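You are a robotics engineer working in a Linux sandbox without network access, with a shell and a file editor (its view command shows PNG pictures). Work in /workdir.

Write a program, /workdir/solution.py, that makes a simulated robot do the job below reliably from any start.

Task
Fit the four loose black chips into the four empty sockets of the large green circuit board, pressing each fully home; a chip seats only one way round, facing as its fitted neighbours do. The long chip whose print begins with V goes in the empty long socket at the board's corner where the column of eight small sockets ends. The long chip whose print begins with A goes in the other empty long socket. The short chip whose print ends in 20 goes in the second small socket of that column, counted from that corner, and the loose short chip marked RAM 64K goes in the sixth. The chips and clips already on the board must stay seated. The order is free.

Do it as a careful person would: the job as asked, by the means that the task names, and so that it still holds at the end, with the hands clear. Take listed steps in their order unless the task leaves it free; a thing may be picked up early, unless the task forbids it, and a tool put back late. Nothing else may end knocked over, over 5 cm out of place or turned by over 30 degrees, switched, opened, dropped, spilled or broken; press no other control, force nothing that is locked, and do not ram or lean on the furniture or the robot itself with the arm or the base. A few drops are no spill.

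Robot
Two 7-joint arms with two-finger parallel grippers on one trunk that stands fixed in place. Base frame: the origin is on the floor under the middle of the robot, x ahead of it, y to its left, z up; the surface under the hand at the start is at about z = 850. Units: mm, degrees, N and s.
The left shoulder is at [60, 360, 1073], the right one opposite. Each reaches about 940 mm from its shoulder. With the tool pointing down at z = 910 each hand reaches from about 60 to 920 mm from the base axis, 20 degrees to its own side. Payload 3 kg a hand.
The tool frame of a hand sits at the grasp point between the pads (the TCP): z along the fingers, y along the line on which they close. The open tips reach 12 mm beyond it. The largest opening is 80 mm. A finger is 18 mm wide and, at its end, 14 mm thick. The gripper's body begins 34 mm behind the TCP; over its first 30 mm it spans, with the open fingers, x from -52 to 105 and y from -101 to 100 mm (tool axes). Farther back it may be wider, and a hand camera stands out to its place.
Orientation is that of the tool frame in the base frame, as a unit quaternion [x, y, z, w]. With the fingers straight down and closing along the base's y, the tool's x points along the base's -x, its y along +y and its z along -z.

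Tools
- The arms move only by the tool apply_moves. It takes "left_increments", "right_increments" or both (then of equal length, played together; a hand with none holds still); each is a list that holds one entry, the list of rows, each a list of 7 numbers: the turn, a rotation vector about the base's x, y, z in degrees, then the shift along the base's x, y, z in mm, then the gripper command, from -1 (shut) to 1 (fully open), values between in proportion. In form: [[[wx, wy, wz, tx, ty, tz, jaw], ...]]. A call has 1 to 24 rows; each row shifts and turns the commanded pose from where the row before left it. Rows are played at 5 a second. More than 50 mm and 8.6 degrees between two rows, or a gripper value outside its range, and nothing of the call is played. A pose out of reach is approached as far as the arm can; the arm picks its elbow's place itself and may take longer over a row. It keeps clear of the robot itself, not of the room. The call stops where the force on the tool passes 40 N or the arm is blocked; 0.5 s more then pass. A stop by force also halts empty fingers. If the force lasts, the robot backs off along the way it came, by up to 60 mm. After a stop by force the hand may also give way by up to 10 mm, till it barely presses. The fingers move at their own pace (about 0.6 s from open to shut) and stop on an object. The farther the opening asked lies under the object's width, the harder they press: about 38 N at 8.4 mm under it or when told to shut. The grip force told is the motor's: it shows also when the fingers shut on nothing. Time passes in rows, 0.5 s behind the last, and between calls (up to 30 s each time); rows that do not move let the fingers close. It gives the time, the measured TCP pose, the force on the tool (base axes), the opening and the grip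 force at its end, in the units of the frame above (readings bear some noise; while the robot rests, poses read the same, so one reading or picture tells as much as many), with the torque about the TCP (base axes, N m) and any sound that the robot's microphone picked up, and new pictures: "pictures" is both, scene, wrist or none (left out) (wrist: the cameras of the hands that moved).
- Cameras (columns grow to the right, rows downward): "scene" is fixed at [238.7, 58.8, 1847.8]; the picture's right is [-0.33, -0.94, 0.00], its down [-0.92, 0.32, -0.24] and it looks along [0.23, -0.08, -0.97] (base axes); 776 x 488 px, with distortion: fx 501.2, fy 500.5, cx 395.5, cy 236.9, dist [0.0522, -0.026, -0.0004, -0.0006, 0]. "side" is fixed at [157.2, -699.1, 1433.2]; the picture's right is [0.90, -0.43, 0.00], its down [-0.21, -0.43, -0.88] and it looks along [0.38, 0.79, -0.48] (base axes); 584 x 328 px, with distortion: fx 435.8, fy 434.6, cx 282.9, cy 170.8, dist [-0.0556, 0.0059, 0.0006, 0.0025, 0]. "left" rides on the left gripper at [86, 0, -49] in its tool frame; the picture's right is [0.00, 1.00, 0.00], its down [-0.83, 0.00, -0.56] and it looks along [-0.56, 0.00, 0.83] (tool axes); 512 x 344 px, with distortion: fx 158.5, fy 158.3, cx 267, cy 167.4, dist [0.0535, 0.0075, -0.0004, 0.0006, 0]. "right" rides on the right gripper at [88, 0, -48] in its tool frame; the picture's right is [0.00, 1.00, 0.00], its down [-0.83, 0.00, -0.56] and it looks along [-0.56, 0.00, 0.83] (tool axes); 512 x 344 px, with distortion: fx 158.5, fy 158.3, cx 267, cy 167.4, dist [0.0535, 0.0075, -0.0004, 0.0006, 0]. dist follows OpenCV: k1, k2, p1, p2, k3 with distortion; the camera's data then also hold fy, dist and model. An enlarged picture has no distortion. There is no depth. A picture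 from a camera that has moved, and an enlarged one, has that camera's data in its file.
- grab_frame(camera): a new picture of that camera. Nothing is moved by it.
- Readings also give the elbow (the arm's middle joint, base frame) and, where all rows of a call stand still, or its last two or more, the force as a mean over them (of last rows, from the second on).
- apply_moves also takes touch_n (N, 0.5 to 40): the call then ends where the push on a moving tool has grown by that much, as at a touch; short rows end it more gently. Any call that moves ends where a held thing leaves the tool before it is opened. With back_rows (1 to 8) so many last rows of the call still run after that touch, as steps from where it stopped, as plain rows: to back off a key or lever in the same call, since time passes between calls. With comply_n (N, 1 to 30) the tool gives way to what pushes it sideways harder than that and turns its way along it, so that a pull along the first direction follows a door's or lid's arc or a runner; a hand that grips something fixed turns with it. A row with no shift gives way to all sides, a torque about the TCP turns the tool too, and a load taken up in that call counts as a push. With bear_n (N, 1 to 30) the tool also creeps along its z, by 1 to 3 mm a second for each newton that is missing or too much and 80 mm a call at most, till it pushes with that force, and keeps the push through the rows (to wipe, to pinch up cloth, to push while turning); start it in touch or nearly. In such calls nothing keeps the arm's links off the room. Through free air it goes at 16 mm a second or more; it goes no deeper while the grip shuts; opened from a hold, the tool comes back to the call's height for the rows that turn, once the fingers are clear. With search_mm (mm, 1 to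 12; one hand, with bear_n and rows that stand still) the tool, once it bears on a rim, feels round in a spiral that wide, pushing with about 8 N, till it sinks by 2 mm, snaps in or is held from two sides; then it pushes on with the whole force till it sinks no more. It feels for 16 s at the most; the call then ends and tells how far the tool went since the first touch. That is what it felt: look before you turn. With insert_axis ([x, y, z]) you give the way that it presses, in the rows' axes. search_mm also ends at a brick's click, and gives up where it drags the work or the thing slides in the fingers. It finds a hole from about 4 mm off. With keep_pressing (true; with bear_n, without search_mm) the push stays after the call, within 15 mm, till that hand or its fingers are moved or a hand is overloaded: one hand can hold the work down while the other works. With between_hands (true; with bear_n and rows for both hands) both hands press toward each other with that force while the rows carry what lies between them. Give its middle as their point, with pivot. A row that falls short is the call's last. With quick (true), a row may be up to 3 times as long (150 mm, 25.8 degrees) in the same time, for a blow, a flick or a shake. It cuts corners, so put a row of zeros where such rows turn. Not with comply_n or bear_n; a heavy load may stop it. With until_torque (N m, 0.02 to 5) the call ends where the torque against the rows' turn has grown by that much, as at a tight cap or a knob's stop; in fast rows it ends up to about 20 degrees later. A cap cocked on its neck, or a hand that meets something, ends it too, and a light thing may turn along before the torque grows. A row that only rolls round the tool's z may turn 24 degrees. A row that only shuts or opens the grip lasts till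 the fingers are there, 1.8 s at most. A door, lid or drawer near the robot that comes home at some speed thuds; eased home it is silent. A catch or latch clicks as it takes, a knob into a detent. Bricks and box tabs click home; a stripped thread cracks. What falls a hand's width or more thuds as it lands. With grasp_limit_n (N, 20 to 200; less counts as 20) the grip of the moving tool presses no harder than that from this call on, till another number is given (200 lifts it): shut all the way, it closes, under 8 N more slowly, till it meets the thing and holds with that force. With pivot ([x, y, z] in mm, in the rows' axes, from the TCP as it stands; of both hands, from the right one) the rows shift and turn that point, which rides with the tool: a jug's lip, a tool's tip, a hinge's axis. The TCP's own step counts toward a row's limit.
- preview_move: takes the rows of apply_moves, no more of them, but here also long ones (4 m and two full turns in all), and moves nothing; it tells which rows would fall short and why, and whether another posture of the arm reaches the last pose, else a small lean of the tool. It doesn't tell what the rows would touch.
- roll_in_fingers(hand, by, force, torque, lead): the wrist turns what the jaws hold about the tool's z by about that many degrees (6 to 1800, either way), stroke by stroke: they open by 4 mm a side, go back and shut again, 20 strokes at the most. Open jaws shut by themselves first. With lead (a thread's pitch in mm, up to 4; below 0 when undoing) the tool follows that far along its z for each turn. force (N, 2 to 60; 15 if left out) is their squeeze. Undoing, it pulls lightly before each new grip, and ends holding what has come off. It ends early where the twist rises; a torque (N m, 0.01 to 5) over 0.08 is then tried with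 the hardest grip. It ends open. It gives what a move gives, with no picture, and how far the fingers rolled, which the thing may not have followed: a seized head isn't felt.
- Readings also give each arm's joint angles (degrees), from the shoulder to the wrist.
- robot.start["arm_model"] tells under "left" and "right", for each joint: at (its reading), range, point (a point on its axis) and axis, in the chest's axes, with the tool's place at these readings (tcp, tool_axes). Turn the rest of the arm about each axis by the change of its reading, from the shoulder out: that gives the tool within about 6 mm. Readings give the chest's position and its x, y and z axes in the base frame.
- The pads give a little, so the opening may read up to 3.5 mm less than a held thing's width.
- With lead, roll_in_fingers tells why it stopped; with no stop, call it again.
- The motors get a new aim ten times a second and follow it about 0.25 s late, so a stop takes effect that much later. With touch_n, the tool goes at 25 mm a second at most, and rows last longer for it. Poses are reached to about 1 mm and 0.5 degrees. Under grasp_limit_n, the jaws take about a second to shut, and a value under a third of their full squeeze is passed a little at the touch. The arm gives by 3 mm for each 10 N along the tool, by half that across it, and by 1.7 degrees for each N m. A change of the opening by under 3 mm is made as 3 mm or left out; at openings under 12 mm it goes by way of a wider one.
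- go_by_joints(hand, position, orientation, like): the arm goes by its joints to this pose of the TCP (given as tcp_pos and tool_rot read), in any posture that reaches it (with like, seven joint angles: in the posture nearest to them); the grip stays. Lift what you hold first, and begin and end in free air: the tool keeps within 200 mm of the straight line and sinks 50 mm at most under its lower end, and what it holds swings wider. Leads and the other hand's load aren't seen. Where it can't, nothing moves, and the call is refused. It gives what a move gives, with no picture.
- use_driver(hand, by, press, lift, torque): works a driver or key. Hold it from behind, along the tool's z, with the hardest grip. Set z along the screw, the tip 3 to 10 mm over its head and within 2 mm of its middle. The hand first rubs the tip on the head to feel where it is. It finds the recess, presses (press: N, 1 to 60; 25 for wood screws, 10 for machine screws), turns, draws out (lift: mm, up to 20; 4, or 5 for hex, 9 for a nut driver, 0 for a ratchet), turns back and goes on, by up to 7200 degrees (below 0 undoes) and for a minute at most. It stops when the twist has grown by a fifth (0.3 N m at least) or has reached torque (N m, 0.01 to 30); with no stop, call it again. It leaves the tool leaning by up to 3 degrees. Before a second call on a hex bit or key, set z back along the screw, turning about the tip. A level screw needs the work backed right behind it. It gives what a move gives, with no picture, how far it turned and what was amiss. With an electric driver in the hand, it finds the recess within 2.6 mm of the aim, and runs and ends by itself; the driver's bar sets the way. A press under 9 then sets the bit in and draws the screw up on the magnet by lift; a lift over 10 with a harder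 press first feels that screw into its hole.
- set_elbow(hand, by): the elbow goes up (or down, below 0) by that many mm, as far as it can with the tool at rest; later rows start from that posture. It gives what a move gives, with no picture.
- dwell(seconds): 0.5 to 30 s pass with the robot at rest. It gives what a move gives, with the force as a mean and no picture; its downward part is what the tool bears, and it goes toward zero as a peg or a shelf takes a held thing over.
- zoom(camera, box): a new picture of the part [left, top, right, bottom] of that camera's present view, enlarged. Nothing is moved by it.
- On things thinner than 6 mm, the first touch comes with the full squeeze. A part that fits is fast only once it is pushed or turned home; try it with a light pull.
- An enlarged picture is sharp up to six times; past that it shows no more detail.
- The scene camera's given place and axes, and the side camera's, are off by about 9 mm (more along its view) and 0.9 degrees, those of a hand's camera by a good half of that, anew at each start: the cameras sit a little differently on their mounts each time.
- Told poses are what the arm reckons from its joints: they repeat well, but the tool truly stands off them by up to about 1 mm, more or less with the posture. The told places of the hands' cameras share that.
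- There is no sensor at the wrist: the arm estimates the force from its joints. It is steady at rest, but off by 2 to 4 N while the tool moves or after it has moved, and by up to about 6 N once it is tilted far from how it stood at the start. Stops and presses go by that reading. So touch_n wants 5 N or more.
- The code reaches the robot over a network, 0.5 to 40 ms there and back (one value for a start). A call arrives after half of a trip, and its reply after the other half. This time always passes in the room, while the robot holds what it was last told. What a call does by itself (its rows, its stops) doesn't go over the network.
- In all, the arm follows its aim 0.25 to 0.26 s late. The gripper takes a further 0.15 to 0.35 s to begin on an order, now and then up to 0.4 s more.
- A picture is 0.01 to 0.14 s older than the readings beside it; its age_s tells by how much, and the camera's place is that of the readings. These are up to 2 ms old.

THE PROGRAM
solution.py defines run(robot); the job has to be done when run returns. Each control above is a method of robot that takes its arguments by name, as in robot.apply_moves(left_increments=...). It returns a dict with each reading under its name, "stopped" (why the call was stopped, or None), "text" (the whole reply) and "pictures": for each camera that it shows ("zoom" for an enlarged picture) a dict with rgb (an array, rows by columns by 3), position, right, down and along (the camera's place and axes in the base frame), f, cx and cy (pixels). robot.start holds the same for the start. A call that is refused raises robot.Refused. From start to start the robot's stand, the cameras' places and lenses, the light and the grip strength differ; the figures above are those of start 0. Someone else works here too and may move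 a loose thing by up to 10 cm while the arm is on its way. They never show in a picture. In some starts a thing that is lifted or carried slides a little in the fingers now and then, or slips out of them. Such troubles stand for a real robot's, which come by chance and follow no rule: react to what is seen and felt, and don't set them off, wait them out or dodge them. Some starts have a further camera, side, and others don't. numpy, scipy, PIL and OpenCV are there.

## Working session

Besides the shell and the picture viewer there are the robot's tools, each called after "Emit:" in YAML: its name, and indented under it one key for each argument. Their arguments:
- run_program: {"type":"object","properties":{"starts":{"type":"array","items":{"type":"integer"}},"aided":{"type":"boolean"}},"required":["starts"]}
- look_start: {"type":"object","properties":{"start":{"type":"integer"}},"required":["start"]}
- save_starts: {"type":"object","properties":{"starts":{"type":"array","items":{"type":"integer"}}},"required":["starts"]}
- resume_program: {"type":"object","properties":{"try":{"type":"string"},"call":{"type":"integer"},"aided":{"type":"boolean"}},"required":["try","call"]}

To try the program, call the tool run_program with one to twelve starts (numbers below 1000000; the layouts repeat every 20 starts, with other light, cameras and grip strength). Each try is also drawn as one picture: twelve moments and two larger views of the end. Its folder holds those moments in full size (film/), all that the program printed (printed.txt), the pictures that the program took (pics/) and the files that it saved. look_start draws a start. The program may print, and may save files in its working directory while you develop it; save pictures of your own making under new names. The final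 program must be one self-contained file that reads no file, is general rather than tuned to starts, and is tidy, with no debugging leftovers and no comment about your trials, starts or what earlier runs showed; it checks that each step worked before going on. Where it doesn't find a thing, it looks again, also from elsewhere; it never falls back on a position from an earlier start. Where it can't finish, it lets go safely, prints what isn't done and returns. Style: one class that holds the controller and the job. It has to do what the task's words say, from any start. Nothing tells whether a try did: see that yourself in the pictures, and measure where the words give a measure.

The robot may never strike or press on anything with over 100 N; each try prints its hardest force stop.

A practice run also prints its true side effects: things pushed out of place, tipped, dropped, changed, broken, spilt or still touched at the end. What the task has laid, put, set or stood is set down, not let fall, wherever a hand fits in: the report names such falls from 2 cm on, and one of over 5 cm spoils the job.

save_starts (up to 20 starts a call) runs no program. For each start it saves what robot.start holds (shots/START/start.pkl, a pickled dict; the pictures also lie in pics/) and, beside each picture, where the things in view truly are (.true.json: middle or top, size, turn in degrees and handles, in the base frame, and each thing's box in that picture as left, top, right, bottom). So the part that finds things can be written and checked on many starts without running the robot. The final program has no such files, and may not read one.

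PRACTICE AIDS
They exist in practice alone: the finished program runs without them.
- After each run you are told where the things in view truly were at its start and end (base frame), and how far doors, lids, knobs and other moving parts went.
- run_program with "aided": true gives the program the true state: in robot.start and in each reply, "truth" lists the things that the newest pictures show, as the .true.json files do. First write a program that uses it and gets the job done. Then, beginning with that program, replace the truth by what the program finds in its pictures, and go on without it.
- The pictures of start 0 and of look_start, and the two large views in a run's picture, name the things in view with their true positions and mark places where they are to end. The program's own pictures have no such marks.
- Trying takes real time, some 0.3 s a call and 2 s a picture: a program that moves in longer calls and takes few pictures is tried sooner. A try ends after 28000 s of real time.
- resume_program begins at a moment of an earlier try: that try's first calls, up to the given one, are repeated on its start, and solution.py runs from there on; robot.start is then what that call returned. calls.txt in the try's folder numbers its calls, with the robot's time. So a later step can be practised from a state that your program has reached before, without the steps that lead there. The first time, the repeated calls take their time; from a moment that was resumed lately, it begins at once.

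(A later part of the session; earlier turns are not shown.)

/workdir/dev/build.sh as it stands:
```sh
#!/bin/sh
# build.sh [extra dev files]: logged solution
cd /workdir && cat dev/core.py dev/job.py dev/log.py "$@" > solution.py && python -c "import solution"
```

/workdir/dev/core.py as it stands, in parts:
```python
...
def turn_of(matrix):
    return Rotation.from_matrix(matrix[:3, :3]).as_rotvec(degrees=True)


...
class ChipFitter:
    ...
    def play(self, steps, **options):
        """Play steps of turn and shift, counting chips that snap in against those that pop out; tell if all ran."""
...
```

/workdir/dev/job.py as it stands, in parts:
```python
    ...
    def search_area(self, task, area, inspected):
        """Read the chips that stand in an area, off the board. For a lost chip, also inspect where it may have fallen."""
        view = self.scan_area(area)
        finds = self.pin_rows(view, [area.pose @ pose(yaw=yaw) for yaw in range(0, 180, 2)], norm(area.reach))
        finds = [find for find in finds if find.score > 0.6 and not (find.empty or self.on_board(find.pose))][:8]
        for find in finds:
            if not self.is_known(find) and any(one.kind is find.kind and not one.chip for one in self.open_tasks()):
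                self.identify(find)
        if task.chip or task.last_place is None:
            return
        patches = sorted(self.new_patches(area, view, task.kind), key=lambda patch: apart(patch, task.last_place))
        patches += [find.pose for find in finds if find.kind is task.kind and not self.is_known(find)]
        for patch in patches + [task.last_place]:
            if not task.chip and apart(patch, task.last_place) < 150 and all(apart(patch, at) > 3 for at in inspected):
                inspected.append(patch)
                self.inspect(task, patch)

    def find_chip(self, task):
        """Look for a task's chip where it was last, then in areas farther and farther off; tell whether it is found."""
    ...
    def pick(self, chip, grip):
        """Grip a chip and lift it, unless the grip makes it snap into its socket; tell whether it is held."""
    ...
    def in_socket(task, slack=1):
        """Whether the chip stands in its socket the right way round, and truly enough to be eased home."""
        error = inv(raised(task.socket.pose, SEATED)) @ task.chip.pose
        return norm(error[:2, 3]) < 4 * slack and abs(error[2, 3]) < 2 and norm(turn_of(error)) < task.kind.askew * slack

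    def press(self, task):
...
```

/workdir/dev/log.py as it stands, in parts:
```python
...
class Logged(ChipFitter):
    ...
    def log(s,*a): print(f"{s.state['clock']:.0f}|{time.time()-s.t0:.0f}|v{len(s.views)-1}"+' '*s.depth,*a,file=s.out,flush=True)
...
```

Emit:
run_program:
  starts: [3,5,7,9]
  aided: true

```text
start 3: the program ran to its end; ended at 356 s after 290 calls; force stops 0; side effects: none; picture: runs/023_start3/film.png
truly, at the start (base frame, mm): circuit board middle [693.0, -66.0, 865.0], turned -90.0 degrees; tester socket lever middle [585.0, 339.0, 901.0], turned to 0.0 degrees (shut 0.0, open 85.0); test key middle [592.0, 280.0, 878.0], slid to -0.0 (shut 0.0, open 2.0); spare memory chip middle [470.0, 150.0, 853.0], turned -90.0 degrees; memory chip tester middle [618.0, 310.0, 872.0], turned -90.0 degrees; U11 memory chip middle [400.0, 110.0, 853.0], turned -90.0 degrees; block battery middle [670.0, 319.0, 888.0], turned -90.0 degrees; processor chip middle [622.0, -76.0, 861.0], turned -90.0 degrees; video chip middle [450.0, 50.0, 854.0], turned -90.0 degrees; windowed chip middle [553.0, 428.0, 859.0], turned -92.0 degrees; red crocodile clip middle [712.0, -8.0, 886.0], turned -90.0 degrees; colour trimmer middle [633.0, 94.0, 860.0], turned to 40.0 degrees (shut 0.0, open 240.0); windowed chip middle [591.0, 428.0, 859.0], turned -87.0 degrees; block battery middle [652.0, 386.0, 858.0], turned -6.0 degrees; U16 memory chip middle [654.0, 86.0, 861.0], turned -90.0 degrees; display chip middle [622.0, -13.0, 861.0], turned -90.0 degrees
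truly, at the end (base frame, mm): circuit board middle [693.0, -66.0, 865.0], turned -90.0 degrees; tester socket lever middle [585.0, 339.0, 901.0], turned to 0.0 degrees (shut 0.0, open 85.0); red test probe middle [534.0, -416.0, 856.0], turned -90.0 degrees; windowed chip middle [553.0, 428.0, 859.0], turned -92.0 degrees; red banana plug middle [566.0, -395.0, 855.0], turned 63.0 degrees; chip tray middle [572.0, 450.0, 854.0], turned -90.0 degrees; windowed chip middle [591.0, 428.0, 859.0], turned -87.0 degrees; black test probe middle [606.0, -416.0, 856.0], turned -90.0 degrees; test key middle [592.0, 280.0, 878.0], slid to -0.0 (shut 0.0, open 2.0); memory chip tester middle [618.0, 310.0, 872.0], turned -90.0 degrees; black banana plug middle [638.0, -395.0, 855.0], turned 82.0 degrees; block battery middle [652.0, 386.0, 858.0], turned -6.0 degrees; block battery middle [670.0, 319.0, 888.0], turned -90.0 degrees; flux brush middle [542.0, 650.0, 860.0], turned -86.0 degrees; battery cell middle [495.0, -650.0, 857.0], turned -82.0 degrees; brass wool tip cleaner middle [695.0, -422.0, 864.0], turned -90.0 degrees
truly, parts that move: tester socket lever turns from 0 (shut) to 85 (open) degrees: 0 at the start, 0 to 0 on the way, 0 at the end; test key slides from 0 (shut) to 2 (open) mm: -0 at the start, -0 to -0 on the way, -0 at the end; colour trimmer turns from 0 (shut) to 240 (open) degrees: 40 at the start, 40 to 40 on the way, 40 at the end; eraser timer dial turns from 0 (shut) to 270 (open) degrees: 0 at the start, 0 to 0 on the way, 0 at the end; eraser start key slides from 0 (shut) to 2 (open) mm: -0 at the start, -0 to -0 on the way, -0 at the end; channel switch slides from 0 (shut) to 4 (open) mm: 0 at the start, 0 to 0 on the way, 0 at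 the end; board power switch turns from 0 (shut) to 22 (open) degrees: -0 at the start, -0 to -0 on the way, -0 at the end

start 5: the program ran to its end; ended at 226 s after 175 calls; force stops 0; side effects: none; picture: runs/023_start5/film.png
truly, at the start (base frame, mm): circuit board middle [693.0, -116.0, 865.0], turned -90.0 degrees; red banana plug middle [566.0, -445.0, 855.0], turned 63.0 degrees; processor chip middle [622.0, -126.0, 861.0], turned -90.0 degrees; red test probe middle [534.0, -466.0, 856.0], turned -90.0 degrees; block battery middle [670.0, 269.0, 888.0], turned -90.0 degrees; test key middle [592.0, 230.0, 878.0], slid to -0.0 (shut 0.0, open 2.0); sound chip middle [450.0, -100.0, 854.0], turned -90.0 degrees; black banana plug middle [638.0, -445.0, 855.0], turned 82.0 degrees; black test probe middle [606.0, -466.0, 856.0], turned -90.0 degrees; memory chip tester middle [618.0, 260.0, 872.0], turned -90.0 degrees; eraser timer dial middle [724.0, 338.0, 884.0], turned to 0.0 degrees (shut 0.0, open 270.0); eraser start key middle [732.0, 384.0, 909.0], slid to -0.0 (shut 0.0, open 2.0); display chip middle [622.0, -63.0, 861.0], turned -90.0 degrees; block battery middle [652.0, 336.0, 858.0], turned -6.0 degrees; brass wool tip cleaner middle [695.0, -472.0, 864.0], turned -90.0 degrees; windowed chip middle [591.0, 378.0, 859.0], turned -87.0 degrees
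truly, at the end (base frame, mm): circuit board middle [694.0, -116.0, 865.0], turned -90.0 degrees; red test probe middle [534.0, -466.0, 856.0], turned -90.0 degrees; windowed chip middle [553.0, 378.0, 859.0], turned -92.0 degrees; red banana plug middle [566.0, -445.0, 855.0], turned 63.0 degrees; tester socket lever middle [585.0, 289.0, 901.0], turned to 0.0 degrees (shut 0.0, open 85.0); chip tray middle [572.0, 400.0, 854.0], turned -90.0 degrees; windowed chip middle [591.0, 378.0, 859.0], turned -87.0 degrees; black test probe middle [606.0, -466.0, 856.0], turned -90.0 degrees; flux brush middle [542.0, 600.0, 860.0], turned -86.0 degrees; black banana plug middle [638.0, -445.0, 855.0], turned 82.0 degrees; test key middle [592.0, 230.0, 878.0], slid to -0.0 (shut 0.0, open 2.0); block battery middle [652.0, 336.0, 858.0], turned -6.0 degrees; memory chip tester middle [618.0, 260.0, 872.0], turned -90.0 degrees; cartridge middle [659.0, 523.0, 860.0], turned -85.0 degrees; block battery middle [670.0, 269.0, 888.0], turned -90.0 degrees; eraser start key middle [732.0, 384.0, 909.0], slid to -0.0 (shut 0.0, open 2.0)
truly, parts that move: test key slides from 0 (shut) to 2 (open) mm: -0 at the start, -0 to -0 on the way, -0 at the end; eraser timer dial turns from 0 (shut) to 270 (open) degrees: 0 at the start, 0 to 0 on the way, 0 at the end; eraser start key slides from 0 (shut) to 2 (open) mm: -0 at the start, -0 to -0 on the way, -0 at the end; tester socket lever turns from 0 (shut) to 85 (open) degrees: 0 at the start, 0 to 0 on the way, 0 at the end; channel switch slides from 0 (shut) to 4 (open) mm: 0 at the start, 0 to 0 on the way, 0 at the end; colour trimmer turns from 0 (shut) to 240 (open) degrees: 40 at the start, 40 to 40 on the way, 40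 at the end; board power switch turns from 0 (shut) to 22 (open) degrees: -0 at the start, -0 to -0 on the way, -0 at the end

start 7: the program ran to its end; ended at 369 s after 299 calls; force stops 0; side effects: none; picture: runs/023_start7/film.png
truly, at the start (base frame, mm): circuit board middle [643.0, -116.0, 865.0], turned -90.0 degrees; block battery middle [620.0, 269.0, 888.0], turned -90.0 degrees; black banana plug middle [588.0, -445.0, 855.0], turned 82.0 degrees; red banana plug middle [516.0, -445.0, 855.0], turned 63.0 degrees; eraser start key middle [682.0, 384.0, 909.0], slid to -0.0 (shut 0.0, open 2.0); brass wool tip cleaner middle [645.0, -472.0, 864.0], turned -90.0 degrees; test key middle [542.0, 230.0, 878.0], slid to -0.0 (shut 0.0, open 2.0); processor chip middle [572.0, -126.0, 861.0], turned -90.0 degrees; black test probe middle [556.0, -466.0, 856.0], turned -90.0 degrees; eraser timer dial middle [674.0, 338.0, 884.0], turned to 0.0 degrees (shut 0.0, open 270.0); memory chip tester middle [568.0, 260.0, 872.0], turned -90.0 degrees; reading glasses middle [744.0, -395.0, 858.0], turned -102.0 degrees; block battery middle [602.0, 336.0, 858.0], turned -6.0 degrees; red test probe middle [484.0, -466.0, 856.0], turned -90.0 degrees; windowed chip middle [541.0, 378.0, 859.0], turned -87.0 degrees; ultraviolet eraser middle [741.0, 384.0, 889.0], turned -90.0 degrees
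truly, at the end (base frame, mm): circuit board middle [644.0, -117.0, 865.0], turned -90.0 degrees; windowed chip middle [503.0, 378.0, 859.0], turned -92.0 degrees; red test probe middle [484.0, -466.0, 856.0], turned -90.0 degrees; red banana plug middle [516.0, -445.0, 855.0], turned 63.0 degrees; chip tray middle [522.0, 400.0, 854.0], turned -90.0 degrees; windowed chip middle [541.0, 378.0, 859.0], turned -87.0 degrees; black test probe middle [556.0, -466.0, 856.0], turned -90.0 degrees; black banana plug middle [588.0, -445.0, 855.0], turned 82.0 degrees; flux brush middle [492.0, 600.0, 860.0], turned -86.0 degrees; block battery middle [602.0, 336.0, 858.0], turned -6.0 degrees; eraser start key middle [682.0, 384.0, 909.0], slid to -0.0 (shut 0.0, open 2.0); cartridge middle [609.0, 523.0, 860.0], turned -85.0 degrees; test key middle [542.0, 230.0, 878.0], slid to -0.0 (shut 0.0, open 2.0); memory chip tester middle [568.0, 260.0, 872.0], turned -90.0 degrees; block battery middle [620.0, 269.0, 888.0], turned -90.0 degrees; brass wool tip cleaner middle [645.0, -472.0, 864.0], turned -90.0 degrees
truly, parts that move: eraser start key slides from 0 (shut) to 2 (open) mm: -0 at the start, -0 to -0 on the way, -0 at the end; test key slides from 0 (shut) to 2 (open) mm: -0 at the start, -0 to -0 on the way, -0 at the end; eraser timer dial turns from 0 (shut) to 270 (open) degrees: 0 at the start, 0 to 0 on the way, 0 at the end; channel switch slides from 0 (shut) to 4 (open) mm: 0 at the start, 0 to 0 on the way, 0 at the end; colour trimmer turns from 0 (shut) to 240 (open) degrees: 40 at the start, 40 to 40 on the way, 40 at the end; board power switch turns from 0 (shut) to 22 (open) degrees: -0 at the start, -0 to -0 on the way, -0 at the end

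start 9: the program ran to its end; ended at 322 s after 257 calls; force stops 0; side effects: none; picture: runs/023_start9/film.png
truly, at the start (base frame, mm): circuit board middle [693.0, -66.0, 865.0], turned -90.0 degrees; tester socket lever middle [585.0, 339.0, 901.0], turned to 0.0 degrees (shut 0.0, open 85.0); test key middle [592.0, 280.0, 878.0], slid to -0.0 (shut 0.0, open 2.0); spare memory chip middle [470.0, 150.0, 853.0], turned -90.0 degrees; memory chip tester middle [618.0, 310.0, 872.0], turned -90.0 degrees; U11 memory chip middle [400.0, 110.0, 853.0], turned -90.0 degrees; windowed chip middle [553.0, 428.0, 859.0], turned -92.0 degrees; block battery middle [670.0, 319.0, 888.0], turned -90.0 degrees; windowed chip middle [591.0, 428.0, 859.0], turned -87.0 degrees; video chip middle [450.0, 50.0, 854.0], turned -90.0 degrees; chip tray middle [572.0, 450.0, 854.0], turned -90.0 degrees; block battery middle [652.0, 386.0, 858.0], turned -6.0 degrees; processor chip middle [622.0, -76.0, 861.0], turned -90.0 degrees; colour trimmer middle [633.0, 94.0, 860.0], turned to 40.0 degrees (shut 0.0, open 240.0); U16 memory chip middle [654.0, 86.0, 861.0], turned -90.0 degrees; display chip middle [622.0, -13.0, 861.0], turned -90.0 degrees
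truly, at the end (base frame, mm): circuit board middle [694.0, -66.0, 865.0], turned -90.0 degrees; tester socket lever middle [585.0, 339.0, 901.0], turned to 0.0 degrees (shut 0.0, open 85.0); red test probe middle [534.0, -416.0, 856.0], turned -90.0 degrees; windowed chip middle [553.0, 428.0, 859.0], turned -92.0 degrees; red banana plug middle [566.0, -395.0, 855.0], turned 63.0 degrees; chip tray middle [572.0, 450.0, 854.0], turned -90.0 degrees; windowed chip middle [591.0, 428.0, 859.0], turned -87.0 degrees; black test probe middle [606.0, -416.0, 856.0], turned -90.0 degrees; test key middle [592.0, 280.0, 878.0], slid to -0.0 (shut 0.0, open 2.0); memory chip tester middle [618.0, 310.0, 872.0], turned -90.0 degrees; black banana plug middle [638.0, -395.0, 855.0], turned 82.0 degrees; block battery middle [652.0, 386.0, 858.0], turned -6.0 degrees; block battery middle [670.0, 319.0, 888.0], turned -90.0 degrees; flux brush middle [542.0, 650.0, 860.0], turned -86.0 degrees; battery cell middle [495.0, -650.0, 857.0], turned -82.0 degrees; brass wool tip cleaner middle [695.0, -422.0, 864.0], turned -90.0 degrees
truly, parts that move: tester socket lever turns from 0 (shut) to 85 (open) degrees: 0 at the start, 0 to 0 on the way, 0 at the end; test key slides from 0 (shut) to 2 (open) mm: -0 at the start, -0 to -0 on the way, -0 at the end; colour trimmer turns from 0 (shut) to 240 (open) degrees: 40 at the start, 40 to 40 on the way, 40 at the end; eraser timer dial turns from 0 (shut) to 270 (open) degrees: 0 at the start, 0 to 0 on the way, 0 at the end; eraser start key slides from 0 (shut) to 2 (open) mm: -0 at the start, -0 to -0 on the way, -0 at the end; channel switch slides from 0 (shut) to 4 (open) mm: 0 at the start, 0 to 0 on the way, 0 at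 the end; board power switch turns from 0 (shut) to 22 (open) degrees: -0 at the start, -0 to -0 on the way, -0 at the end
```

```bash
cd /workdir; cat > dev/sum4.sh <<'E'
for d in /workdir/runs/$1_start${2:-*}; do echo "== ${d##*/} $(cat $d/printed.txt)"; grep "SEAT\|HEARD\| press .*False\|plan_grip\|DROP\|THE HELD\|hold False\|pick.*False\|find_chip.*False" $d/log.txt | sed -E "s/^[^ ]* +//; s/play . [0-9]+ ([0-9]+ )?.*HEARD/\1/; s/play.*THE HELD.*/LEFT/; s/plan_grip .\[([-0-9]+)\.. ([-0-9]+)\.. .*\] tilt ([0-9]+) (\('.*', )?/G(\1,\2)t\3 /; s/pick.*False/NOPICK/; s/SEAT ([^ ]*) \[([^ ]*) ([^ ]*) [^ ]* [^ ]* [^ ]* ([^ ]*)\]/SEAT \1(\2 \3 \4)/; s/True, /T/; s/False, /F/; s/\.0\)$//" | tr '\n' ';'; echo; done
E
sh dev/sum4.sh 023
```

```text
== 023_start3 
G(450,50)t1 T0;G(626,51)t2 T0;G(450,50)t1 T0;SEAT V(1.3 -0.4 1;6  snap;G(470,150)t1 F0;LEFT;G(646,142)t1 F0;G(668,84)t1 False;SEAT 20(-2.1 -0.5 -8.3);6  snap;G(400,110)t1 F0;SEAT 64K(-2.2 -0.6 1.5); snap;G(450,-50)t1 T0;G(652,-142)t1 F0;G(451,-49)t1 T0;SEAT A(-0.7 0.2 0.1);6  snap;
== 023_start5 
G(450,0)t1 T0;SEAT V(-1.6 -2.8 -3.2);28  snap;G(470,100)t0 F0;SEAT 20(-1.9 3.1 1; snap;G(400,59)t0 F0;G(724,33)t1 False;SEAT 64K(-2.5 -3.8 3.1); snap;G(450,-99)t0 T0;SEAT A(-2.7 2.8 1.2); snap;
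== 023_start7 
G(400,0)t0 T0;G(569,3)t1 T0;G(400,0)t0 T0;SEAT V(1.1 -0.6 -0.6);6  snap;G(420,100)t1 F0;G(614,34)t1 F-16;G(418,100)t1 F0;SEAT 20(-0.1 0.0 1.8);6  snap;G(350,59)t0 F0;SEAT 64K(-0.1 -2.8 3.2); snap;G(400,-100)t0 T0;G(609,-193)t3 T0;G(400,-99)t0 T0;SEAT A(-0.5 -0.2 -0.2);6  snap;
== 023_start9 
G(449,49)t1 T0;SEAT V(-1.2 -2.4 1.2); snap;G(470,150)t1 F0;SEAT 20(-1.0 -0.5 0.8);6  snap;G(400,110)t0 F0;G(723,88)t2 F0;G(402,109)t1 F0;SEAT 64K(0.4 -0.4 -0.4);6  snap;G(450,-49)t1 T0;G(660,-143)t1 T0;G(450,-50)t1 T0;SEAT A(-0.3 -0.6 -0.5);6  snap;
```

```bash
cd /workdir
python - <<'E'
j=open('dev/job.py').read()
def rep(s,a,b):
    assert s.count(a)==1,(s.count(a),a); return s.replace(a,b)
j=rep(j,'"""Read the chips that stand in an area, off the board. For a lost chip, also inspect where it may have fallen."""','"""Read the chips that stand in an area, off the board; for a lost one, inspect where it may have fallen."""')
j=rep(j,"""        return norm(error[:2, 3]) < 4 * slack and abs(error[2, 3]) < 2 and norm(turn_of(error)) < task.kind.askew * slack
""","""        return abs(error[2, 3]) < 2 and max(norm(error[:2, 3]) / 4, norm(turn_of(error)) / task.kind.askew) < slack
""")
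open('dev/job.py','w').write(j)
E
sh dev/build.sh; awk 'length>120{print FILENAME": "FNR}' dev/core.py dev/job.py; df -h /workdir | tail -1
```

```text
/dev/vda        252G  8.2G   74G  10% /
```

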